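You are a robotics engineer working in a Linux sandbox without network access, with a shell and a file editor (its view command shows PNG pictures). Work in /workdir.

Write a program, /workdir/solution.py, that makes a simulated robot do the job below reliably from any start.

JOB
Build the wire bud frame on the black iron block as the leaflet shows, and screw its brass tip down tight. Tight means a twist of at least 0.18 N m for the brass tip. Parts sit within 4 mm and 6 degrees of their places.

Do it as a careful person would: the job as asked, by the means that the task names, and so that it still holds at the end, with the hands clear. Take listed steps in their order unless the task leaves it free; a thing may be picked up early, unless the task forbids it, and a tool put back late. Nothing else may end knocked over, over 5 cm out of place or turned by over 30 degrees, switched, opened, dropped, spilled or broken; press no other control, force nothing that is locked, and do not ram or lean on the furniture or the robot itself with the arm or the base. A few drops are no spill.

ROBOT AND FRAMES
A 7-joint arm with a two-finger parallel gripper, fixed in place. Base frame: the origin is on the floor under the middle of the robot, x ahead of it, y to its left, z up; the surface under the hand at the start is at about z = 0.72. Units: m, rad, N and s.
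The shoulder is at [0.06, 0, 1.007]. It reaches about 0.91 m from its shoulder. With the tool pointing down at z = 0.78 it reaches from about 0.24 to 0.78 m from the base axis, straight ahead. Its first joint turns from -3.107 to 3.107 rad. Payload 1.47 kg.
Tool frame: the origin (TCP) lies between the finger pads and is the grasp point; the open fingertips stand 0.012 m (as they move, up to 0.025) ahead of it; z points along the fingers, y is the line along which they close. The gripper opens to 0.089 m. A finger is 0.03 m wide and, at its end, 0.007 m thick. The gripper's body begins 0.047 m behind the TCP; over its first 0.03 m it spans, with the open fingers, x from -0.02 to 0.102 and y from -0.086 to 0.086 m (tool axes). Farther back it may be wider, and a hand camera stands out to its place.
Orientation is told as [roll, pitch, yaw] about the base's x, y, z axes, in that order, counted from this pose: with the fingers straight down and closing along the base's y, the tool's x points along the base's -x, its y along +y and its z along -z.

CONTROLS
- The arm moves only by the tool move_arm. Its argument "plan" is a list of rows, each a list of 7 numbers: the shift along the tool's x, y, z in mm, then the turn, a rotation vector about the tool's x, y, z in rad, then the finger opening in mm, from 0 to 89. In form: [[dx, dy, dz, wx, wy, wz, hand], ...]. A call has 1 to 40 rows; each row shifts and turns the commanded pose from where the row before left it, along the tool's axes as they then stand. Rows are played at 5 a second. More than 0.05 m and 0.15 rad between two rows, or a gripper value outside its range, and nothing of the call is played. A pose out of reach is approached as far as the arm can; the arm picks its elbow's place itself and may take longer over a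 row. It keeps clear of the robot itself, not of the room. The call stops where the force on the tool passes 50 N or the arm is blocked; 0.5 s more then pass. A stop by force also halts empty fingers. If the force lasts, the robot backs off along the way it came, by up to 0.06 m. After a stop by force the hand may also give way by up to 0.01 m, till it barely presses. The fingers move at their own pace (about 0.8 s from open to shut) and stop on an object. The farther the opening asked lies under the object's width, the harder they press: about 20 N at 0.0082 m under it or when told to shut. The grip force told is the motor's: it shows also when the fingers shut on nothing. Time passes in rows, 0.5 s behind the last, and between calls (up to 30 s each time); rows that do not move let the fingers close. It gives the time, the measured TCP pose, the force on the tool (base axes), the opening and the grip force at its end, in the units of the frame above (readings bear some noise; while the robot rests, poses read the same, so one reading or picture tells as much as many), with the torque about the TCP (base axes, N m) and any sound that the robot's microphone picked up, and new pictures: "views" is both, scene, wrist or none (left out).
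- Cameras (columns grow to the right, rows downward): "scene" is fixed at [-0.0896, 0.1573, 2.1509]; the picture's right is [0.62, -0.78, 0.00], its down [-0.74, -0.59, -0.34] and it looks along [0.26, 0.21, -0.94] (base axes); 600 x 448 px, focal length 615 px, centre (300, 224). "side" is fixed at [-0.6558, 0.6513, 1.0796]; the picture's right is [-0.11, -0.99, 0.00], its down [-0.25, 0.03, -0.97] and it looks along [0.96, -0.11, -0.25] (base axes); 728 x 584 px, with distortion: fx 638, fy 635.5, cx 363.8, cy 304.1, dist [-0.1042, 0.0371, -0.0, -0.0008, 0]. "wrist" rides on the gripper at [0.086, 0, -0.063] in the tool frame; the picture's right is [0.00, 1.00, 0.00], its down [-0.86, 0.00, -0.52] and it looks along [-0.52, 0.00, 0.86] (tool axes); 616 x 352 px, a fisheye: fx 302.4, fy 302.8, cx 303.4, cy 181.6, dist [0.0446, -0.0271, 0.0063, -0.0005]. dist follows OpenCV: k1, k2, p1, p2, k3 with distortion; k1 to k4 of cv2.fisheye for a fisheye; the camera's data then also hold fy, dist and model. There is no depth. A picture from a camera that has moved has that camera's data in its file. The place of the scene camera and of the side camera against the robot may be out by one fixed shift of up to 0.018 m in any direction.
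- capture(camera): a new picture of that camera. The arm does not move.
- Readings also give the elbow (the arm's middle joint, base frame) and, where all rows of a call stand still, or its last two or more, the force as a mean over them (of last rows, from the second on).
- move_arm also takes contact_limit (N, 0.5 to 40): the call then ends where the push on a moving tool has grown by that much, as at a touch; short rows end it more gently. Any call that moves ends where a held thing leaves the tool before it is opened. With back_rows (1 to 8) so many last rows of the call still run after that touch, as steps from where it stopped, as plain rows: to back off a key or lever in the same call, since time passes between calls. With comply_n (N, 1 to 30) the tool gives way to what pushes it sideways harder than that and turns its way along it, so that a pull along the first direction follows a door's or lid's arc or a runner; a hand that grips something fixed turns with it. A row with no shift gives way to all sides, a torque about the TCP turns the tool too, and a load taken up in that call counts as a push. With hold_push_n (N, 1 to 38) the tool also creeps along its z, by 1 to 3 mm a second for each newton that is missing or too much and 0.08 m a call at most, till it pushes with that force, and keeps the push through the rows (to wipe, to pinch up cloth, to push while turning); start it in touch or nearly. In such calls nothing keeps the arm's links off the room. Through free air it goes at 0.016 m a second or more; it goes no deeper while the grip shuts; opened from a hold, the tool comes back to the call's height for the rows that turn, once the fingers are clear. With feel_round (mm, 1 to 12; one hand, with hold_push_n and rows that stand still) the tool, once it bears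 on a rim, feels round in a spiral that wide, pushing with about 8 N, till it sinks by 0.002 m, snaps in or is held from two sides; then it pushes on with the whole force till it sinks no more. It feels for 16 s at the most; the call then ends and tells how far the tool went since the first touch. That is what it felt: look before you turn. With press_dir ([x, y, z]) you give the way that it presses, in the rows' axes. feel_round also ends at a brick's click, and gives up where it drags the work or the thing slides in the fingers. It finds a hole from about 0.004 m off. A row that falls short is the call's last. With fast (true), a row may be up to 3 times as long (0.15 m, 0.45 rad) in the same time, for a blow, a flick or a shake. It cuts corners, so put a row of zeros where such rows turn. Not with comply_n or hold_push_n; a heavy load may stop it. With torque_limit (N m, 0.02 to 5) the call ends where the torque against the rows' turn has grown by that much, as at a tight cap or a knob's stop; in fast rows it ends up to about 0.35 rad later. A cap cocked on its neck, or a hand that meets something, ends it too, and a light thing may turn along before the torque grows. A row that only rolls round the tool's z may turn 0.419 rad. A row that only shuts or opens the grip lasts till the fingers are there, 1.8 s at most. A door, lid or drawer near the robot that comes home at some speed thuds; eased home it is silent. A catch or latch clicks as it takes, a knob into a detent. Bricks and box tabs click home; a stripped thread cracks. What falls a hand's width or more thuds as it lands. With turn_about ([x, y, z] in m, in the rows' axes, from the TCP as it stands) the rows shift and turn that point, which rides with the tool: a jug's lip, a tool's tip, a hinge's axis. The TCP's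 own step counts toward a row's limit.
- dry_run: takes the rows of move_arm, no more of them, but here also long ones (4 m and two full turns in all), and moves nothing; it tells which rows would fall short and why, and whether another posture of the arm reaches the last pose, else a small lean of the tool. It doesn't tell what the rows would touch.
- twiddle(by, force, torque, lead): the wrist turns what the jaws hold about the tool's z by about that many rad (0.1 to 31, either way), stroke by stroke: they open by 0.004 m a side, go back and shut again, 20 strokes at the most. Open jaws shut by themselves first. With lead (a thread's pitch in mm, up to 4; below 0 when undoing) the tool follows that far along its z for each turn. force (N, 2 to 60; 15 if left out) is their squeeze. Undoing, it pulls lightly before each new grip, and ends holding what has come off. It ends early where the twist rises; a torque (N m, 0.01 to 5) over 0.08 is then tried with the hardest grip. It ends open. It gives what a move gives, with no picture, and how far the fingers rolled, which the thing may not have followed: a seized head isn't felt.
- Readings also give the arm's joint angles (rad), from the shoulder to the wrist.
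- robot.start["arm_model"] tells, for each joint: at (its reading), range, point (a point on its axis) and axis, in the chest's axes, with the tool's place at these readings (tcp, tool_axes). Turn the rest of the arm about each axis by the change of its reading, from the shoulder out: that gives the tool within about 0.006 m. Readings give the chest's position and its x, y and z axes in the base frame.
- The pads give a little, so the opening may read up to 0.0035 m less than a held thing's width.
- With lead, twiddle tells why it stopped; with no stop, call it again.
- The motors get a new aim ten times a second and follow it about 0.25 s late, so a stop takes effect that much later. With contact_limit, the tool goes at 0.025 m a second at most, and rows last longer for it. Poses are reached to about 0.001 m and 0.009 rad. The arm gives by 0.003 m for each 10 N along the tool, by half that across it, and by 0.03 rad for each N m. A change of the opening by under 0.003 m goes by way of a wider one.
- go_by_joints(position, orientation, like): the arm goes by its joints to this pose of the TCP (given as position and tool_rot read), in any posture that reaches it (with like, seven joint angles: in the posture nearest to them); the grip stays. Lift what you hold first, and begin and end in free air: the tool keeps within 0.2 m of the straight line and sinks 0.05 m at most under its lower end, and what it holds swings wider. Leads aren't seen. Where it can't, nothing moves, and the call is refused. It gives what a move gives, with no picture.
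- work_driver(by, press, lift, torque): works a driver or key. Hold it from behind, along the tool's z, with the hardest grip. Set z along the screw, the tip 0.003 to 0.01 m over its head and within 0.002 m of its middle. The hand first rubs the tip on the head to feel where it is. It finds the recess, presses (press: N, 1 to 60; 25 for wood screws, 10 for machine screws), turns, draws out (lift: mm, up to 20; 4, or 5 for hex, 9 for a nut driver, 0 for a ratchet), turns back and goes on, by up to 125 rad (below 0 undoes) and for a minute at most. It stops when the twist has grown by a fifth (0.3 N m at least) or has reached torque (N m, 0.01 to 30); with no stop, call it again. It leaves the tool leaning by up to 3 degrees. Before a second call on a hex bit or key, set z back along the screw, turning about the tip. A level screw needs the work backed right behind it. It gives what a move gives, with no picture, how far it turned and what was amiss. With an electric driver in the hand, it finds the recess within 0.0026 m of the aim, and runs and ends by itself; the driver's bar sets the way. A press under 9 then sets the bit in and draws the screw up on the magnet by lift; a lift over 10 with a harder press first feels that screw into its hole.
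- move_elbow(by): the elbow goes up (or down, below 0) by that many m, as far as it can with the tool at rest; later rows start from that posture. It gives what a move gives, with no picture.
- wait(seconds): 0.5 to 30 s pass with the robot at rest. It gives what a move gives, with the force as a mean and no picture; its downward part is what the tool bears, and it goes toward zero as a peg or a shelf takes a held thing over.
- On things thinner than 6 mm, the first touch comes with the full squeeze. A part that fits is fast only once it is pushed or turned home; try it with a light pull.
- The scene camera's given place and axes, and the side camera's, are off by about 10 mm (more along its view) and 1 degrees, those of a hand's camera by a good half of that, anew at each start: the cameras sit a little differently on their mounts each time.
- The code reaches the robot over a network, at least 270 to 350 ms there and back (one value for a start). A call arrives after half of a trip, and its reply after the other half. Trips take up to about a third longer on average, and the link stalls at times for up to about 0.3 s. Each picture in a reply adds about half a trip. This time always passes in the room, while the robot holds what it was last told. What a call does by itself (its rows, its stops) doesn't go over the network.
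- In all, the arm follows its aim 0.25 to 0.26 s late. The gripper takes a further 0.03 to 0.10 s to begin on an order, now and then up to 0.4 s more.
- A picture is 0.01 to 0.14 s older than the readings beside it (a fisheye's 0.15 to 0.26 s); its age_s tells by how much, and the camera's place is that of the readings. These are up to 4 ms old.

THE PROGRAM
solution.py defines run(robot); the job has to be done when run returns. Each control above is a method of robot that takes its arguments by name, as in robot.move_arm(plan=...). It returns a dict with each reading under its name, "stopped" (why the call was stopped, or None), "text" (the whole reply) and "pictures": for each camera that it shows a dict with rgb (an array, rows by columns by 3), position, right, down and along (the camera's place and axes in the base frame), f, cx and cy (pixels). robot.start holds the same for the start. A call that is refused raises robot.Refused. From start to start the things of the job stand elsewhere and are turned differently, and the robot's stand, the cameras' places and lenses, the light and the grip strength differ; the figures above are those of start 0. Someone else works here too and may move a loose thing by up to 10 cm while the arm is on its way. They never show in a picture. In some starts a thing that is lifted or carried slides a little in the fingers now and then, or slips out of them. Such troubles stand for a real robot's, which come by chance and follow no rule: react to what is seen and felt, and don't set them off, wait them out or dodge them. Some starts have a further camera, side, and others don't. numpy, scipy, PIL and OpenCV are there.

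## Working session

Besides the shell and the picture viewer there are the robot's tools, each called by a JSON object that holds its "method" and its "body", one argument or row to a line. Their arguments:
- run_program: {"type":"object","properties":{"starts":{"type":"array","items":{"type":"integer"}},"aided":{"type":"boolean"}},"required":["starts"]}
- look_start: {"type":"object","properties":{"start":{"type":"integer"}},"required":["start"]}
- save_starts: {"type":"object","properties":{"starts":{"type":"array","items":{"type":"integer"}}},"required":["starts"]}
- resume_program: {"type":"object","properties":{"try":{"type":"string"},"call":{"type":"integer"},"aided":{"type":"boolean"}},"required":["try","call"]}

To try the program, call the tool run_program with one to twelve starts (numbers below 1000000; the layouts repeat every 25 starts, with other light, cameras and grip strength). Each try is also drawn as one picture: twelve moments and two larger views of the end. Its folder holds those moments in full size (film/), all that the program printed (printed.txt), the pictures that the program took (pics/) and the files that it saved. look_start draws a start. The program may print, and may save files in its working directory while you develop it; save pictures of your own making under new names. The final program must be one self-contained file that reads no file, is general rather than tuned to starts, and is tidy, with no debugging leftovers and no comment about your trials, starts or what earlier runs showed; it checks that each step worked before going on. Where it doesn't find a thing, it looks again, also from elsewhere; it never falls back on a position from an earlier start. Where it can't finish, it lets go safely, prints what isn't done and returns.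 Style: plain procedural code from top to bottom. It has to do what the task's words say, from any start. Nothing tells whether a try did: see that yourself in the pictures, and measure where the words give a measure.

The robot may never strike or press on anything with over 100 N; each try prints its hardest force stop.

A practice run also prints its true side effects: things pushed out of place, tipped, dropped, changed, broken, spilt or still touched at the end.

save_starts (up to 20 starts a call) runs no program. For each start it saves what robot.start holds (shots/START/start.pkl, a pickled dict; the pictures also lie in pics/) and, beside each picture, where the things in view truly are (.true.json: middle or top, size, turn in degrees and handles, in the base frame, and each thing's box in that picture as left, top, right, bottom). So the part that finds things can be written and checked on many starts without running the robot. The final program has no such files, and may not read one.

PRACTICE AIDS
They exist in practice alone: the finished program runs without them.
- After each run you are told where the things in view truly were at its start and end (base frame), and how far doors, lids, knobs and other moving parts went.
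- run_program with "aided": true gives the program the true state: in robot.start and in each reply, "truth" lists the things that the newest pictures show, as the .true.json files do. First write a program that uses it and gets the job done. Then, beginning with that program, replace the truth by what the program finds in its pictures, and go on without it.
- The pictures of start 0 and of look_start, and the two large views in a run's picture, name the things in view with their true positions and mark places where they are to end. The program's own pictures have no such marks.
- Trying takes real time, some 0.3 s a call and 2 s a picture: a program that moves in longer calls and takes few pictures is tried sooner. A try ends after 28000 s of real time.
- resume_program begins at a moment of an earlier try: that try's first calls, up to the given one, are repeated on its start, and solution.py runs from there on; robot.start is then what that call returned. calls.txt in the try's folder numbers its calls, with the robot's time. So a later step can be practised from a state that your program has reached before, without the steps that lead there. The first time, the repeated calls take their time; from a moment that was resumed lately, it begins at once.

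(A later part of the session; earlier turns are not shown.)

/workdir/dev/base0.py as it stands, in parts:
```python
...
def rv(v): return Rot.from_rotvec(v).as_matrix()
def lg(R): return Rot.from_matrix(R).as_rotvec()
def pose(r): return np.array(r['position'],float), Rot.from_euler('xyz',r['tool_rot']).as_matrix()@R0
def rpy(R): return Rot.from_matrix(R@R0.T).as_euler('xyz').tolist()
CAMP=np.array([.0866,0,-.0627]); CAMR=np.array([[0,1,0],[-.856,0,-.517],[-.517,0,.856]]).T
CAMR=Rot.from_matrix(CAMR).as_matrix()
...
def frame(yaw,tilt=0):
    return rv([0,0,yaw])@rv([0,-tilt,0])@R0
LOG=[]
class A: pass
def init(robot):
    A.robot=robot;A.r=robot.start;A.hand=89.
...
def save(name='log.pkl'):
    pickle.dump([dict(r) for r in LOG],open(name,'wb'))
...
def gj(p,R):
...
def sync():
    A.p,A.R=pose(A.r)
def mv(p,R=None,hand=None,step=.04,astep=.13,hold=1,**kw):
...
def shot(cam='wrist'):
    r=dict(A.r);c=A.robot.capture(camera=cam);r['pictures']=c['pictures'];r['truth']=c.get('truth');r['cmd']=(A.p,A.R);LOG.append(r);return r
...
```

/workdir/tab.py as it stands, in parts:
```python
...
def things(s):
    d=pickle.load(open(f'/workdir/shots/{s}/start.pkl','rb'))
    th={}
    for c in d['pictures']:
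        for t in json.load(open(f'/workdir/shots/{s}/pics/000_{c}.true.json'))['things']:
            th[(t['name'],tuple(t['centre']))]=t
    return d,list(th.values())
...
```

{"method": "run_program", "body": {
  "starts": [4],
  "aided": true
}}

```text
start 4: the program ran to its end; ended at 86 s after 56 calls; force stops 0; side effects: bud side is still touched; picture: runs/008_start4/film.png
truly, at the start (base frame, m): iron block middle [0.594, 0.02, 0.848], turned -90.0 degrees; wire rib middle [0.551, 0.169, 0.846], turned -2.0 degrees; wire rib middle [0.553, 0.211, 0.846], turned -2.0 degrees; wire rib middle [0.554, 0.253, 0.846], turned -2.0 degrees; wire rib middle [0.556, 0.295, 0.846], turned -2.0 degrees; wire rib middle [0.563, -0.11, 0.846], turned -1.0 degrees; wire rib middle [0.563, -0.152, 0.846], turned -1.0 degrees; wire rib middle [0.562, -0.194, 0.846], turned -1.0 degrees; wire rib middle [0.561, -0.236, 0.846], turned -1.0 degrees; woven wire band middle [0.568, 0.412, 0.74], turned -92.0 degrees; large twisted hoop middle [0.567, -0.352, 0.744], turned -91.0 degrees; small twisted hoop middle [0.568, 0.412, 0.744], turned -92.0 degrees; crown cup middle [0.58, -0.528, 0.731], turned -71.0 degrees; brass tip middle [0.46, -0.533, 0.738], turned 49.0 degrees; long piece of binding wire middle [0.709, 0.145, 0.721]; parts board middle [0.565, 0.322, 0.733], turned -92.0 degrees
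truly, at the end (base frame, m): iron block middle [0.594, 0.02, 0.848], turned -90.0 degrees; wire rib middle [0.594, 0.073, 0.869], turned 90.0 degrees; wire rib middle [0.553, 0.211, 0.846], turned -2.0 degrees; wire rib middle [0.554, 0.253, 0.846], turned -2.0 degrees; wire rib middle [0.556, 0.295, 0.846], turned -2.0 degrees; wire rib middle [0.563, -0.11, 0.846], turned -1.0 degrees; wire rib middle [0.563, -0.152, 0.846], turned -1.0 degrees; wire rib middle [0.562, -0.194, 0.846], turned -1.0 degrees; wire rib middle [0.561, -0.236, 0.846], turned -1.0 degrees; woven wire band middle [0.568, 0.412, 0.74], turned -92.0 degrees; large twisted hoop middle [0.567, -0.352, 0.744], turned -91.0 degrees; small twisted hoop middle [0.568, 0.412, 0.744], turned -92.0 degrees; crown cup middle [0.58, -0.528, 0.731], turned -71.0 degrees; brass tip middle [0.46, -0.533, 0.738], turned 49.0 degrees; long piece of binding wire middle [0.709, 0.145, 0.721]; leaflet middle [0.855, 0.056, 0.853], turned -92.0 degrees
row 3: the force on the tool changed by as much as was asked; the commanded pose now lies on the row's line, as far along as the tool got F [-0.7, -0.1, 1.2] None T [0.0, -0.05, 0.0] gap 0.0026 25.2 t 72.1
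TEST -2 0 foot [-2.4 -0.2  3.4] [-2.4 -0.5  1. ] [-0.7, -0.1, 1.2] [0.0, -0.05, 0.0]
mv [0.5944 0.061  0.945 ] err [0.  0.1 0. ] [-2. -2.  2.] stop None F [0.3, 0.7, -0.6] None T [-0.01, 0.0, 0.0] gap 0.0026 24.8 t 73.4
mv [0.5944 0.066  0.945 ] err [-0.5 -0.3 -0.6] [-2. -2.  2.] stop None F [1.1, 0.8, -1.0] None T [0.0, -0.03, 0.0] gap 0.0026 25.2 t 74.6
mv [0.5944 0.066  0.932 ] err [-0.2 -0.3  9.9] [ 0. -2.  2.] stop stopped in row 4: the force on the tool changed by as much as was asked; the commanded pose now lies on the row's line, as far along as the tool got F [0.5, 0.7, -0.1] None T [-0.03, 0.01, 0.03] gap 0.0026 24.8 t 76.3
TEST 3 0 foot [2.2 0.1 3.4] [2.2 0.2 0.9] [0.5, 0.7, -0.1] [-0.03, 0.01, 0.03]
mv [0.5944 0.066  0.945 ] err [ 0.2 -0.3 -0.1] [-2. -2.  2.] stop None F [-0.1, 0.5, 0.1] None T [-0.04, -0.02, -0.01] gap 0.0026 24.9 t 77.5
mv [0.5944 0.06   0.945 ] err [ 0.  -0.4  0.2] [-2. -2.  2.] stop None F [-0.5, 0.7, -0.9] None T [0.02, -0.02, -0.03] gap 0.0026 24.8 t 78.7
mv [0.5944 0.06   0.932 ] err [0.  0.  9.8] [-2. -4.  2.] stop stopped in row 4: the force on the tool changed by as much as was asked; the commanded pose now lies on the row's line, as far along as the tool got F [-1.1, 1.1, -0.3] None T [-0.04, 0.03, -0.01] gap 0.0026 25.2 t 80.3
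TEST -3 0 foot [-3.9 -0.4  4.2] [-3.9 -0.4  0.8] [-1.1, 1.1, -0.3] [-0.04, 0.03, -0.01]
mv [0.5944 0.06   0.945 ] err [-0.1 -0.2  0.1] [-2. -2.  2.] stop None F [-0.6, 0.5, -0.3] None T [0.0, 0.0, 0.02] gap 0.0026 24.8 t 81.5
mv [0.5944 0.063  0.945 ] err [-0.6 -0.1  0.2] [-2. -2.  2.] stop None F [0.2, 0.4, -1.0] None T [0.03, 0.0, 0.0] gap 0.0026 25.2 t 82.8
mv [0.5944 0.063  0.932 ] err [-0.2 -0.2 10. ] [ 0. -2.  2.] stop stopped in row 4: the force on the tool changed by as much as was asked; the commanded pose now lies on the row's line, as far along as the tool got F [0.0, -0.9, 0.3] None T [0.0, 0.0, -0.03] gap 0.0026 25.3 t 84.4
TEST 0 0 foot [-0.6  0.2  4.2] [-0.7  0.2  1. ] [0.0, -0.9, 0.3] [0.0, 0.0, -0.03]
mv [0.5944 0.063  0.945 ] err [-0.3  0.  -0.1] [-2. -2.  2.] stop None F [-0.7, 0.0, 0.0] None T [-0.02, 0.03, 0.02] gap 0.0026 24.6 t 85.6
{'name': 'wire rib', 'centre': [0.594, 0.073, 0.869], 'size': [0.087, 0.003, 0.234], 'yaw': 90.0, 'tilt': 2, 'foot_top_z': [0.75, 0.988]}
```

```bash
cd /workdir; grep -E "TEST|name|^\[" runs/008_start4/printed.txt
```

```text
[-1.20953078e-04  0.00000000e+00  1.90989615e-01]
{'name': 'wire rib', 'centre': [0.551, 0.169, 0.891], 'size': [0.087, 0.003, 0.234], 'yaw': -2.0, 'tilt': 0, 'foot_top_z': [0.774, 1.008]}
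TEST 0 0 foot [-0.  -0.2  4. ] [-0.1 -0.1 -9.4] [0.0, 0.1, 0.1] [0.02, -0.01, -0.03]
TEST 0 0.6 foot [-0.   1.   3.7] [-0.1  0.4 -9.4] [-0.6, -0.3, -0.5] [-0.01, -0.03, 0.02]
TEST 0 -0.6 foot [-0.2 -0.4  3.6] [-0.3 -0.3 -9.3] [0.4, -0.7, -0.6] [0.01, 0.0, -0.01]
TEST 0 1.2 foot [0.2 1.2 3.5] [-0.6  0.8 -9.1] [-0.5, 0.8, -0.3] [0.09, -0.03, 0.0]
TEST 0 -1.2 foot [ 0.2 -1.1  3.2] [-0.1 -0.7 -9.1] [-1.6, 0.3, -0.9] [0.0, 0.04, 0.0]
TEST 0 1.8 foot [-0.4  1.4  3.8] [-0.2  1.7  1. ] [0.6, -0.7, -0.1] [-0.05, -0.01, 0.0]
TEST 0 -1.8 foot [-0.2 -1.9  3.5] [-0.4 -1.6  1.7] [-0.2, 0.9, -1.3] [0.01, 0.06, 0.02]
TEST 0 2.5 foot [0.2 2.1 4.8] [-0.7  2.   2.1] [-0.9, 0.1, -0.6] [0.02, -0.02, -0.02]
TEST 0 -2.5 foot [-0.3 -1.9  3.6] [-0.3 -2.1  1.9] [-0.1, -0.1, 1.0] [-0.04, 0.0, -0.03]
TEST 1 0 foot [ 0.2 -0.6  3.5] [0.9 0.8 0.9] [0.5, 0.6, 0.0] [-0.01, 0.0, 0.02]
TEST -1 0 foot [-0.9 -0.8  3.6] [-0.7 -0.6  0.9] [0.6, -0.2, 0.9] [0.03, -0.02, 0.02]
TEST 2 0 foot [1.4 0.  3.9] [ 1.7 -0.1  0.9] [0.2, 0.2, 0.8] [-0.01, 0.01, -0.01]
TEST -2 0 foot [-2.4 -0.2  3.4] [-2.4 -0.5  1. ] [-0.7, -0.1, 1.2] [0.0, -0.05, 0.0]
TEST 3 0 foot [2.2 0.1 3.4] [2.2 0.2 0.9] [0.5, 0.7, -0.1] [-0.03, 0.01, 0.03]
TEST -3 0 foot [-3.9 -0.4  4.2] [-3.9 -0.4  0.8] [-1.1, 1.1, -0.3] [-0.04, 0.03, -0.01]
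TEST 0 0 foot [-0.6  0.2  4.2] [-0.7  0.2  1. ] [0.0, -0.9, 0.3] [0.0, 0.0, -0.03]
{'name': 'wire rib', 'centre': [0.594, 0.073, 0.869], 'size': [0.087, 0.003, 0.234], 'yaw': 90.0, 'tilt': 2, 'foot_top_z': [0.75, 0.988]}
```

```bash
cd /workdir; sed -n 8,40p runs/008_start4/printed.txt | sed 's/stop stopped in row \([0-9]*\).*tool got/STOP\1/' | cut -c1-170; python3 - <<'E'
import cv2,glob,numpy as np
f=sorted(glob.glob('/workdir/runs/008_start4/pics/*wrist.png'))[1:]
cv2.imwrite('/workdir/v/a.png',np.hstack([cv2.resize(cv2.imread(x)[30:300,220:390],None,fx=4,fy=4,interpolation=cv2.INTER_CUBIC) for x in f]))
E
```

```text
{'name': 'wire rib', 'centre': [0.551, 0.169, 0.891], 'size': [0.087, 0.003, 0.234], 'yaw': -2.0, 'tilt': 0, 'foot_top_z': [0.774, 1.008]}
mv [0.5944 0.11   0.965 ] err [0.1 0.2 0.3] [-2. -2.  1.] stop None F [-0.4, 0.1, -1.1] [-0.27, 0.07, -0.31] T [-0.03, 0.0, 0.0] gap 0.0026 25.0 t 17.4
mv [0.5944 0.063  0.945 ] err [-0.2  0.5 -0. ] [-2. -2.  1.] stop None F [-0.5, 0.8, 0.4] None T [0.03, -0.01, -0.03] gap 0.0026 25.2 t 19.1
mv [0.5944 0.063  0.932 ] err [ 0.1  0.4 -0.4] [ 0. -2.  1.] stop None F [0.0, 0.1, 0.1] None T [0.02, -0.01, -0.03] gap 0.0026 24.9 t 21.1
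TEST 0 0 foot [-0.  -0.2  4. ] [-0.1 -0.1 -9.4] [0.0, 0.1, 0.1] [0.02, -0.01, -0.03]
mv [0.5944 0.063  0.945 ] err [-0.1  0.5  0. ] [-2. -2.  1.] stop None F [0.0, 0.6, -0.8] None T [0.0, -0.03, 0.0] gap 0.0026 24.5 t 22.6
mv [0.5938 0.063  0.945 ] err [-0.8  0.5 -0.3] [-2. -2.  1.] stop None F [0.1, 0.6, -0.9] None T [-0.01, -0.02, 0.02] gap 0.0026 25.3 t 23.8
mv [0.5938 0.063  0.932 ] err [-0.2  0.4 -0.4] [-2. -2.  1.] stop None F [-0.6, -0.3, -0.5] None T [-0.01, -0.03, 0.02] gap 0.0026 25.4 t 25.9
TEST 0 0.6 foot [-0.   1.   3.7] [-0.1  0.4 -9.4] [-0.6, -0.3, -0.5] [-0.01, -0.03, 0.02]
mv [0.5938 0.063  0.945 ] err [-0.5  0.3 -0.9] [-2. -2.  1.] stop None F [-0.2, 1.0, -0.9] None T [0.01, -0.01, -0.01] gap 0.0026 24.9 t 27.3
mv [0.595 0.063 0.945] err [-0.6  0.3 -0.4] [-2. -2.  1.] stop None F [0.1, -0.7, -0.8] None T [-0.02, -0.02, -0.01] gap 0.0026 24.6 t 28.6
mv [0.595 0.063 0.932] err [-0.3  0.2 -0.3] [ 0. -2.  1.] stop None F [0.4, -0.7, -0.6] None T [0.01, 0.0, -0.01] gap 0.0026 25.0 t 30.6
TEST 0 -0.6 foot [-0.2 -0.4  3.6] [-0.3 -0.3 -9.3] [0.4, -0.7, -0.6] [0.01, 0.0, -0.01]
mv [0.595 0.063 0.945] err [0.1 0.3 0. ] [-2. -2.  1.] stop None F [0.1, 0.1, -0.9] None T [0.04, -0.02, -0.01] gap 0.0026 25.6 t 32.1
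mv [0.5932 0.063  0.945 ] err [-0.4  0.7 -0.5] [-2. -2.  1.] stop None F [-0.2, -0.1, -0.7] None T [-0.01, -0.02, -0.02] gap 0.0026 24.8 t 33.4
mv [0.5932 0.063  0.932 ] err [-0.  -0.5 -0.1] [-2. -0.  1.] stop None F [-0.5, 0.8, -0.3] None T [0.09, -0.03, 0.0] gap 0.0026 25.6 t 35.4
TEST 0 1.2 foot [0.2 1.2 3.5] [-0.6  0.8 -9.1] [-0.5, 0.8, -0.3] [0.09, -0.03, 0.0]
mv [0.5932 0.063  0.945 ] err [-0.8 -0.2 -0.4] [-2. -2.  1.] stop None F [-0.5, 0.1, 0.3] None T [0.0, 0.0, 0.01] gap 0.0026 25.0 t 36.9
mv [0.5956 0.063  0.945 ] err [-0.5  0.7 -0.8] [-2. -2.  1.] stop None F [-0.5, 0.1, -0.6] None T [-0.01, 0.01, 0.0] gap 0.0026 24.9 t 38.1
mv [0.5956 0.063  0.932 ] err [-0.1  0.4 -0.1] [ 2. -2.  1.] stop None F [-1.6, 0.3, -0.9] None T [0.0, 0.04, 0.0] gap 0.0026 24.7 t 40.2
TEST 0 -1.2 foot [ 0.2 -1.1  3.2] [-0.1 -0.7 -9.1] [-1.6, 0.3, -0.9] [0.0, 0.04, 0.0]
mv [0.5956 0.063  0.945 ] err [ 0.2 -0.4  0.2] [-2. -2.  2.] stop None F [-0.8, 0.3, -0.4] None T [0.04, 0.03, 0.0] gap 0.0026 24.9 t 41.6
mv [0.5926 0.063  0.945 ] err [ 0.   0.1 -0.2] [-2. -2.  2.] stop None F [-0.1, -0.7, 0.3] None T [0.02, 0.01, 0.0] gap 0.0026 25.1 t 42.9
mv [0.5926 0.063  0.932 ] err [-0.3  0.5 10. ] [-2. -3.  2.] STOP4 F [0.6, -0.7, -0.1] None T [-0.05, -0.01, 0.0] gap 0.0026 24.7 t 44.5
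TEST 0 1.8 foot [-0.4  1.4  3.8] [-0.2  1.7  1. ] [0.6, -0.7, -0.1] [-0.05, -0.01, 0.0]
mv [0.5926 0.063  0.945 ] err [-0.2  0.4 -0.1] [-2. -2.  2.] stop None F [0.3, -0.1, 0.1] None T [-0.03, -0.01, -0.02] gap 0.0026 25.2 t 45.8
mv [0.5962 0.063  0.945 ] err [-0.3  0.3 -0.5] [-2. -2.  2.] stop None F [-0.7, 0.7, -0.4] None T [0.03, -0.03, 0.0] gap 0.0026 25.6 t 47.0
mv [0.5962 0.063  0.932 ] err [ 0.2  0.1 10.7] [ 2. -2.  1.] STOP3 F [-0.2, 0.9, -1.3] None T [0.01, 0.06, 0.02] gap 0.0026 25.2 t 48.4
TEST 0 -1.8 foot [-0.2 -1.9  3.5] [-0.4 -1.6  1.7] [-0.2, 0.9, -1.3] [0.01, 0.06, 0.02]
mv [0.5962 0.063  0.945 ] err [ 0.3  0.1 -0.4] [-2. -2.  2.] stop None F [-1.0, -0.1, 0.4] None T [-0.02, 0.01, -0.01] gap 0.0026 24.7 t 49.6
mv [0.5919 0.063  0.945 ] err [-0.   0.7  0.8] [-2. -2.  2.] stop None F [0.0, -0.1, -0.3] None T [0.01, 0.02, -0.02] gap 0.0026 25.4 t 50.9
mv [0.5919 0.063  0.932 ] err [ 0.1 -0.2 11.1] [-2. -2.  2.] STOP3 F [-0.9, 0.1, -0.6] None T [0.02, -0.02, -0.02] gap 0.0026 25.2 t 52.3
TEST 0 2.5 foot [0.2 2.1 4.8] [-0.7  2.   2.1] [-0.9, 0.1, -0.6] [0.02, -0.02, -0.02]
```

View /workdir/v/a.png

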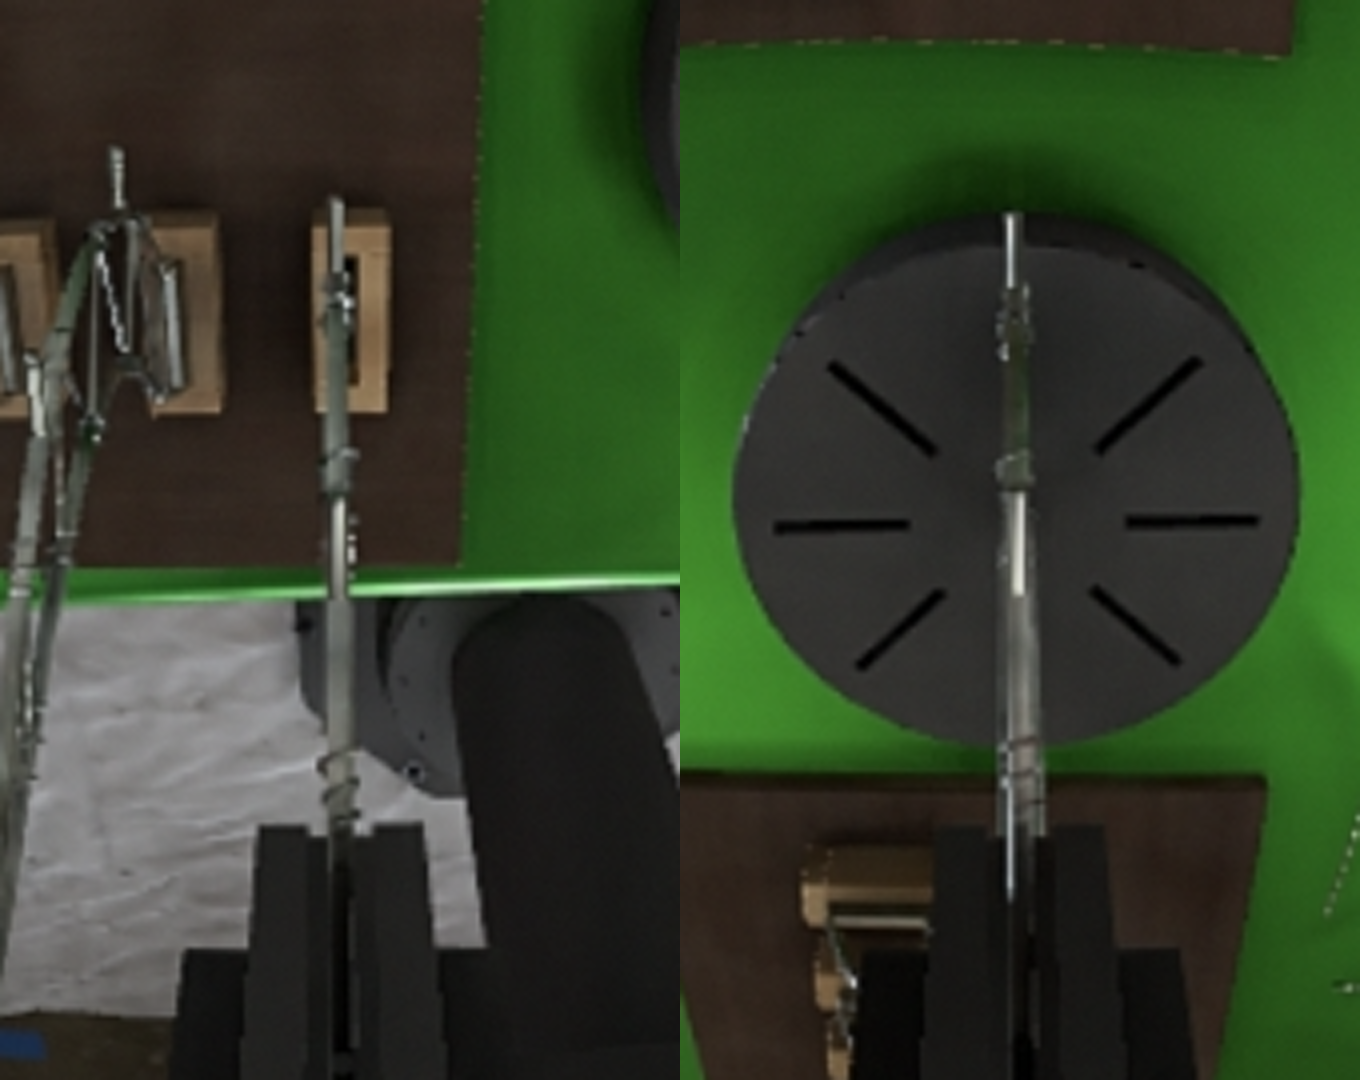

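```bash
cd /workdir; python3 - <<'E'
import json
from tab import things
G={}
for s in range(25):
    d,T=things(s)
    G[s]=dict(p=d['position'],T=[(t['name'],t['centre'],t.get('yaw')) for t in T if 'wire S' not in t['name'] and 'long' not in t['name']])
open('dev/known.py','w').write('KNOWN='+repr(G)+'\n')
E
cat > dev/e7.py <<'E'
S=np.array([.06,0,1.007])
def stretch(p,R):
    v=p-S;h=v@R[:,2];rho=np.linalg.norm(v-h*R[:,2])
    return np.hypot(rho-.076,h-.247)
def lean(p,yaw,lim=.63):
    az=np.arctan2(p[1],p[0]-.06);ax=np.array([np.sin(az),-np.cos(az),0])
    for t in np.arange(0,1.1,.05):
        R=rv(ax*t)@frame(yaw)
        if stretch(p,R)<lim:break
    return R
def view(t,dist,yaw,off=0.,lim=.625):
    az=np.arctan2(t[1],t[0]-.06);ax=np.array([np.sin(az),-np.cos(az),0])
    for tl in np.arange(0,1.3,.05):
        R=rv(ax*tl)@frame(yaw)
        d=R@rv([0,off,0])@CAMR[:,2]
        p=np.array(t)-d*dist-R@CAMP
        if stretch(p,R)<lim:break
    return p,R
def look(tag,p,R,**kw):
    r=dict(mv(p,R,hold=1,views='wrist',step=.05*.98,astep=.147,**kw));r['tag']=tag;LOG.append(r);return r
def run(robot):
    init(robot)
    K=min(KNOWN.values(),key=lambda k:np.linalg.norm(np.array(k['p'])-robot.start['position']))['T']
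    g=lambda n:[np.array(t[1]) for t in K if t[0]==n]
    b=g('iron block')[0];b[2]=.75
    a=np.radians(np.mean([t[2] for t in K if t[0]=='wire rib']));e=np.array([np.cos(a),np.sin(a),0]);n=np.array([-e[1],e[0],0])
    az=np.arctan2(b[1],b[0]-.06)
    sync();mv([A.p[0],A.p[1],1.08])
    p=np.array([.06+.42*np.cos(az),.42*np.sin(az),1.08]);gj(p,frame(az+np.pi));sync()
    for y in (-2.2,-.9,0.4,2.0):
        look('cal',*view(b,.35,az+np.pi+y,.22))
    look('cal',*view(b+[0,0,0],.36,az+np.pi+.9,-.1))
    ribs=sorted(g('wire rib'),key=lambda r:-(r-b)@n)
    L=g('small twisted hoop')[0];Rr=g('large twisted hoop')[0]
    look('boardL',*view(L-n*.12,.36,a+np.pi,.2))
    look('band',*view(L+n*.03,.33,a+np.pi,.2))
    for i in (0,3,4,7):
        p=ribs[i]-e*.012;p[2]=1.0
        look('rib',p,lean(p,a+np.pi))
    mv(A.p+[0,0,.02]);
    look('boardR',*view(Rr+n*.1,.36,a+np.pi,.2))
    look('end',*view(Rr-n*.15,.36,a+np.pi,.15))
    for nm in ('crown cup','brass tip'):
        t=g(nm)[0];z=np.arctan2(t[1],t[0]-.06)
        for y in (-.8,.8):
            p,R=view(t,.34,z+np.pi+y,.25)
            p[2]=max(p[2],1.0)
            look(nm,p,R)
    mv(A.p+[0,0,.0]);shot('scene')
    save()
E
cat dev/base0.py dev/known.py dev/e7.py > solution.py
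```

```text
(no output)
```

{"method": "run_program", "body": {
  "starts": [0,1,2,3,5,6,7,8,9,12,13,14],
  "aided": true
}}

```text
start 0: the program ran to its end; ended at 55 s after 22 calls; force stops 0; side effects: none; picture: runs/009_start0/film.png
truly, at the start (base frame, m): iron block middle [0.286, 0.505, 0.848], turned -48.0 degrees; wire rib middle [0.159, 0.568, 0.846], turned 44.0 degrees; wire rib middle [0.13, 0.598, 0.846], turned 44.0 degrees; wire rib middle [0.101, 0.629, 0.846], turned 44.0 degrees; wire rib middle [0.072, 0.659, 0.846], turned 44.0 degrees; wire rib middle [0.346, 0.391, 0.846], turned 45.0 degrees; wire rib middle [0.375, 0.362, 0.846], turned 45.0 degrees; wire rib middle [0.405, 0.332, 0.846], turned 45.0 degrees; wire rib middle [0.435, 0.302, 0.846], turned 45.0 degrees; woven wire band middle [-0.003, 0.749, 0.74], turned -46.0 degrees; large twisted hoop middle [0.523, 0.225, 0.744], turned -45.0 degrees; small twisted hoop middle [-0.003, 0.749, 0.744], turned -46.0 degrees; crown cup middle [0.666, 0.132, 0.731], turned 139.0 degrees; brass tip middle [0.415, 0.17, 0.742], turned -37.0 degrees; parts board middle [0.059, 0.684, 0.733], turned -46.0 degrees; long piece of binding wire middle [0.257, 0.674, 0.721]
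truly, at the end (base frame, m): iron block middle [0.286, 0.505, 0.848], turned -48.0 degrees; wire rib middle [0.159, 0.568, 0.846], turned 44.0 degrees; wire rib middle [0.13, 0.598, 0.846], turned 44.0 degrees; wire rib middle [0.101, 0.629, 0.846], turned 44.0 degrees; wire rib middle [0.072, 0.659, 0.846], turned 44.0 degrees; wire rib middle [0.346, 0.391, 0.846], turned 45.0 degrees; wire rib middle [0.375, 0.362, 0.846], turned 45.0 degrees; wire rib middle [0.405, 0.332, 0.846], turned 45.0 degrees; wire rib middle [0.435, 0.302, 0.846], turned 45.0 degrees; woven wire band middle [-0.003, 0.749, 0.74], turned -46.0 degrees; large twisted hoop middle [0.523, 0.225, 0.744], turned -45.0 degrees; small twisted hoop middle [-0.003, 0.749, 0.744], turned -46.0 degrees; crown cup middle [0.666, 0.132, 0.731], turned 139.0 degrees; brass tip middle [0.415, 0.17, 0.742], turned -37.0 degrees; parts board middle [0.466, 0.282, 0.733], turned -45.0 degrees; wire S-hook middle [0.629, 0.36, 0.722], turned 120.0 degrees
8.7
mv [0.3098 0.5111 1.0192] err [-0.6  0.1  0.7] [-3.  2.  0.] stop None F [-0.1, -0.6, -0.4] None T [-0.02, 0.02, -0.02] gap 0.0887 0.0 t 11.7
mv [0.2865 0.5296 1.0192] err [-0.7 -0.4  1.2] [-5.  2.  3.] stop None F [-0.1, 1.5, 0.7] None T [-0.01, -0.01, 0.01] gap 0.0887 0.0 t 14.7
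mv [0.2614 0.5048 1.0192] err [-0.5 -0.8  0.8] [-5. -3. -1.] stop None F [0.3, 0.2, 0.2] None T [-0.02, 0.0, 0.03] gap 0.0887 0.1 t 18.1
mv [0.2264 0.6198 0.9753] err [-0.9 -0.5  0.5] [ 2. -2.  4.] stop None F [-1.1, -0.3, -0.3] None T [-0.02, -0.05, 0.01] gap 0.0887 0.1 t 20.9
mv [0.1049 0.66   1.0214] err [-0.4 -0.2  0.7] [ 1. -0.  1.] stop None F [-0.6, -0.4, 0.1] None T [0.01, 0.0, 0.0] gap 0.0887 0.1 t 24.0
mv [0.0015 0.714  0.9854] err [-0.9  0.4  0.4] [-5.  3.  2.] stop None F [-0.3, 1.1, 0.5] None T [0.0, 0.0, 0.0] gap 0.0887 0.1 t 25.8
mv [0.0634 0.6506 1.    ] err [-0.6  1.3  0.5] [1. 5. 3.] stop None F [0.2, -0.1, 0.6] None T [-0.01, 0.0, 0.0] gap 0.0887 0.1 t 27.6
mv [0.1504 0.5596 1.    ] err [-0.8  0.8  0.5] [1. 5. 2.] stop None F [-0.5, 0.6, 0.7] None T [0.0, 0.02, 0.05] gap 0.0887 0.1 t 29.5
mv [0.3374 0.3826 1.    ] err [-1.2 -0.5  0.2] [1. 5. 3.] stop None F [0.5, -0.7, 1.4] None T [0.01, 0.02, 0.0] gap 0.0887 0.1 t 32.0
mv [0.4264 0.2936 1.    ] err [-0.5 -0.2  0.1] [1. 5. 3.] stop None F [-0.2, 0.2, 0.1] None T [-0.02, 0.05, -0.02] gap 0.0887 0.1 t 34.0
mv [0.4264 0.2936 1.02  ] err [-1.2  0.1  0.3] [-0.  5.  2.] stop None F [-0.3, -1.3, -0.4] None T [-0.03, -0.01, 0.0] gap 0.0887 0.1 t 35.4
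mv [0.4776 0.3206 1.0203] err [-1.  -0.4  0.3] [1. 3. 2.] stop None F [0.8, 1.1, -0.3] None T [0.01, -0.01, 0.02] gap 0.0887 0.0 t 36.9
mv [0.6648 0.154  1.0138] err [-0.2 -0.5  0.6] [1. 5. 2.] stop None F [-0.6, 0.7, 0.2] None T [0.01, 0.01, 0.0] gap 0.0887 0.0 t 39.4
mv [0.6758 0.1255 1.    ] err [-0.9  0.1  0. ] [ 2.  2. -1.] stop None F [-0.9, 0.2, -0.5] None T [0.0, -0.01, 0.02] gap 0.0887 0.1 t 42.6
mv [0.6722 0.1419 1.    ] err [-0.9 -0.6  1.1] [-2. -0.  2.] stop None F [0.8, -0.8, 0.3] None T [0.04, 0.0, -0.02] gap 0.0887 0.0 t 46.0
mv [0.426  0.1659 1.0048] err [-1.3 -0.3  0.5] [-0.  3.  6.] stop None F [-0.3, -1.1, 0.0] None T [-0.02, 0.01, -0.01] gap 0.0887 0.2 t 49.2
mv [0.4187 0.1811 1.0048] err [-0.4 -0.1  0.7] [-2. -0.  1.] stop None F [-0.4, -0.3, 0.1] None T [-0.05, 0.02, -0.02] gap 0.0887 0.0 t 52.7
mv [0.4187 0.1811 1.0048] err [-0.3 -0.1  0.7] [-2. -0.  2.] stop None F [-0.8, -0.4, 0.4] [-0.04, 0.38, -0.7] T [0.02, 0.03, 0.01] gap 0.0887 0.0 t 54.0

start 1: the program ran to its end; ended at 56 s after 22 calls; force stops 0; side effects: none; picture: runs/009_start1/film.png
truly, at the start (base frame, m): iron block middle [0.463, 0.337, 0.848], turned -54.0 degrees; wire rib middle [0.348, 0.447, 0.846], turned 44.0 degrees; wire rib middle [0.319, 0.477, 0.846], turned 44.0 degrees; wire rib middle [0.29, 0.507, 0.846], turned 44.0 degrees; wire rib middle [0.261, 0.537, 0.846], turned 44.0 degrees; wire rib middle [0.57, 0.233, 0.846], turned 43.0 degrees; wire rib middle [0.599, 0.202, 0.846], turned 43.0 degrees; wire rib middle [0.627, 0.171, 0.846], turned 43.0 degrees; wire rib middle [0.656, 0.14, 0.846], turned 43.0 degrees; woven wire band middle [0.184, 0.627, 0.74], turned -46.0 degrees; large twisted hoop middle [0.741, 0.061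, 0.744], turned -47.0 degrees; small twisted hoop middle [0.184, 0.627, 0.744], turned -46.0 degrees; crown cup middle [0.734, 0.068, 0.74], turned -47.0 degrees; brass tip middle [0.751, 0.338, 0.738], turned -162.0 degrees; long piece of binding wire middle [0.469, 0.533, 0.721]; parts board middle [0.687, 0.119, 0.733], turned -47.0 degrees
truly, at the end (base frame, m): iron block middle [0.463, 0.337, 0.848], turned -54.0 degrees; wire rib middle [0.348, 0.447, 0.846], turned 44.0 degrees; wire rib middle [0.319, 0.477, 0.846], turned 44.0 degrees; wire rib middle [0.29, 0.507, 0.846], turned 44.0 degrees; wire rib middle [0.261, 0.537, 0.846], turned 44.0 degrees; wire rib middle [0.57, 0.233, 0.846], turned 43.0 degrees; wire rib middle [0.599, 0.202, 0.846], turned 43.0 degrees; wire rib middle [0.627, 0.171, 0.846], turned 43.0 degrees; wire rib middle [0.656, 0.14, 0.846], turned 43.0 degrees; woven wire band middle [0.184, 0.627, 0.74], turned -46.0 degrees; large twisted hoop middle [0.741, 0.061, 0.744], turned -47.0 degrees; small twisted hoop middle [0.184, 0.627, 0.744], turned -46.0 degrees; crown cup middle [0.734, 0.068, 0.74], turned -47.0 degrees; brass tip middle [0.751, 0.338, 0.738], turned -162.0 degrees; wire S-hook middle [0.792, 0.283, 0.722], turned 70.0 degrees; kinked length of wire middle [0.808, 0.401, 0.721]
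0 t 9.6
mv [0.4871 0.332  1.0192] err [-0.2 -0.6 -0.7] [ 0. -3.  1.] stop None F [0.2, -0.2, -0.1] None T [-0.03, 0.0, -0.01] gap 0.0889 0.1 t 12.6
mv [0.4742 0.3589 1.0192] err [ 0.2 -0.3 -0.7] [ 5. -1.  1.] stop None F [0.3, -0.8, -0.6] None T [0.0, -0.04, 0.0] gap 0.0889 0.1 t 15.6
mv [0.4408 0.3476 1.0192] err [ 0.5 -0.6 -0.8] [-1.  5. -3.] stop None F [0.4, 0.5, 0.8] None T [0.01, 0.05, 0.0] gap 0.0889 0.0 t 19.0
mv [0.4597 0.4663 0.9753] err [-0.3 -0.6 -0.7] [5. 5. 2.] stop None F [-0.1, -0.4, 0.4] None T [0.02, 0.01, 0.0] gap 0.0889 0.1 t 21.8
mv [0.2917 0.5638 1.0203] err [-1.3 -0.8  1.2] [3. 3. 2.] stop None F [0.9, -0.4, -0.1] None T [0.04, 0.01, -0.02] gap 0.0889 0.1 t 24.4
mv [0.1792 0.6534 0.9927] err [-1.  -1.2  1.3] [ 7. -3.  0.] stop None F [0.2, 0.0, -0.1] None T [0.01, -0.02, 0.01] gap 0.0889 0.1 t 26.4
mv [0.2523 0.5287 1.    ] err [-0.7 -1.1  0.7] [3. 3. 1.] stop None F [0.0, 1.2, 0.2] None T [-0.03, 0.0, -0.01] gap 0.0889 0.1 t 28.4
mv [0.3393 0.4387 1.    ] err [-0.7 -0.2  0. ] [3. 3. 1.] stop None F [0.3, -0.9, 0.5] None T [0.02, -0.04, -0.02] gap 0.0889 0.1 t 30.4
mv [0.5613 0.2247 1.    ] err [-1.  -0.5 -0.7] [3. 3. 2.] stop None F [-0.2, 0.2, 0.4] None T [0.02, 0.0, 0.02] gap 0.0889 0.0 t 33.1
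mv [0.6473 0.1317 1.    ] err [-0.8 -0.  -2.7] [6. 0. 2.] stop None F [-0.8, 0.5, 0.2] None T [-0.02, -0.03, -0.01] gap 0.0889 0.0 t 35.1
mv [0.6473 0.1317 1.02  ] err [-0.4 -0.2 -2.2] [6. 0. 2.] stop None F [-0.2, -0.5, 0.4] None T [-0.03, -0.01, 0.0] gap 0.0889 0.0 t 36.5
mv [0.6837 0.1544 1.0214] err [-0.7 -0.1 -1.4] [ 5. -1.  4.] stop None F [0.4, 0.1, 1.1] None T [0.01, 0.02, 0.0] gap 0.0889 0.1 t 37.9
mv [ 0.7871 -0.0067  1.0095] err [-0.8 -0.5 -3. ] [ 5. -3.  4.] stop None F [0.3, -0.8, -0.5] None T [0.0, 0.0, 0.0] gap 0.0889 0.0 t 39.9
mv [0.7168 0.0578 1.0023] err [-0.7  0.5 -3. ] [ 3. -6.  2.] stop None F [0.2, 0.2, -0.9] None T [0.0, -0.05, -0.02] gap 0.0889 0.0 t 43.4
mv [0.7151 0.0745 1.0023] err [-0.5  0.3 -2.7] [ 4. -4.  2.] stop None F [0.2, -0.2, 0.1] None T [-0.04, -0.01, 0.01] gap 0.0889 0.1 t 46.9
mv [0.7034 0.3054 1.    ] err [ 0.2 -0.4 -0.6] [ 3. -4.  5.] stop None F [0.0, -0.4, 0.4] None T [0.01, 0.02, 0.02] gap 0.0889 0.1 t 50.0
mv [0.696  0.3205 1.    ] err [ 0.2 -0.5 -1.2] [ 6. -0.  5.] stop None F [0.2, -0.1, 0.4] None T [0.04, -0.03, -0.02] gap 0.0889 0.0 t 53.5
mv [0.696  0.3205 1.    ] err [ 0.3  0.3 -1.3] [ 4. -0.  5.] stop None F [-0.6, 0.5, -0.2] [0.01, 0.11, -0.08] T [0.01, 0.0, -0.01] gap 0.0889 0.0 t 54.9

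start 2: the program ran to its end; ended at 56 s after 22 calls; force stops 0; side effects: none; picture: runs/009_start2/film.png
truly, at the start (base frame, m): iron block middle [0.661, -0.025, 0.848], turned -83.0 degrees; wire rib middle [0.625, 0.106, 0.846], turned 0.0 degrees; wire rib middle [0.625, 0.148, 0.846], turned 0.0 degrees; wire rib middle [0.625, 0.19, 0.846], turned 0.0 degrees; wire rib middle [0.625, 0.232, 0.846], turned 0.0 degrees; wire rib middle [0.615, -0.155, 0.846], turned 2.0 degrees; wire rib middle [0.617, -0.197, 0.846], turned 2.0 degrees; wire rib middle [0.618, -0.239, 0.846], turned 2.0 degrees; wire rib middle [0.62, -0.281, 0.846], turned 2.0 degrees; woven wire band middle [0.633, 0.349, 0.74], turned -90.0 degrees; large twisted hoop middle [0.632, -0.397, 0.744], turned -88.0 degrees; small twisted hoop middle [0.633, 0.349, 0.744], turned -90.0 degrees; crown cup middle [0.524, -0.596, 0.731], turned 3.0 degrees; brass tip middle [0.581, -0.525, 0.742], turned 103.0 degrees; parts board middle [0.629, -0.317, 0.733], turned -88.0 degrees
truly, at the end (base frame, m): iron block middle [0.661, -0.025, 0.848], turned -83.0 degrees; wire rib middle [0.625, 0.106, 0.846], turned 0.0 degrees; wire rib middle [0.625, 0.148, 0.846], turned 0.0 degrees; wire rib middle [0.625, 0.19, 0.846], turned 0.0 degrees; wire rib middle [0.625, 0.232, 0.846], turned 0.0 degrees; wire rib middle [0.615, -0.155, 0.846], turned 2.0 degrees; wire rib middle [0.617, -0.197, 0.846], turned 2.0 degrees; wire rib middle [0.618, -0.239, 0.846], turned 2.0 degrees; wire rib middle [0.62, -0.281, 0.846], turned 2.0 degrees; woven wire band middle [0.633, 0.349, 0.74], turned -90.0 degrees; large twisted hoop middle [0.632, -0.397, 0.744], turned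 -88.0 degrees; small twisted hoop middle [0.633, 0.349, 0.744], turned -90.0 degrees; crown cup middle [0.524, -0.596, 0.731], turned 3.0 degrees; brass tip middle [0.581, -0.525, 0.742], turned 103.0 degrees; parts board middle [0.629, -0.317, 0.733], turned -88.0 degrees; wire S-hook middle [0.8, -0.39, 0.722], turned 75.0 degrees
] [-4.  5. -1.] stop None F [0.7, 0.6, -0.1] None T [0.05, 0.01, -0.01] gap 0.0886 0.1 t 12.8
mv [ 0.684  -0.0164  1.0192] err [-1.7  0.2 -1.3] [-5. -3.  1.] stop None F [0.2, 0.0, -0.1] None T [0.0, 0.02, 0.02] gap 0.0886 0.0 t 15.8
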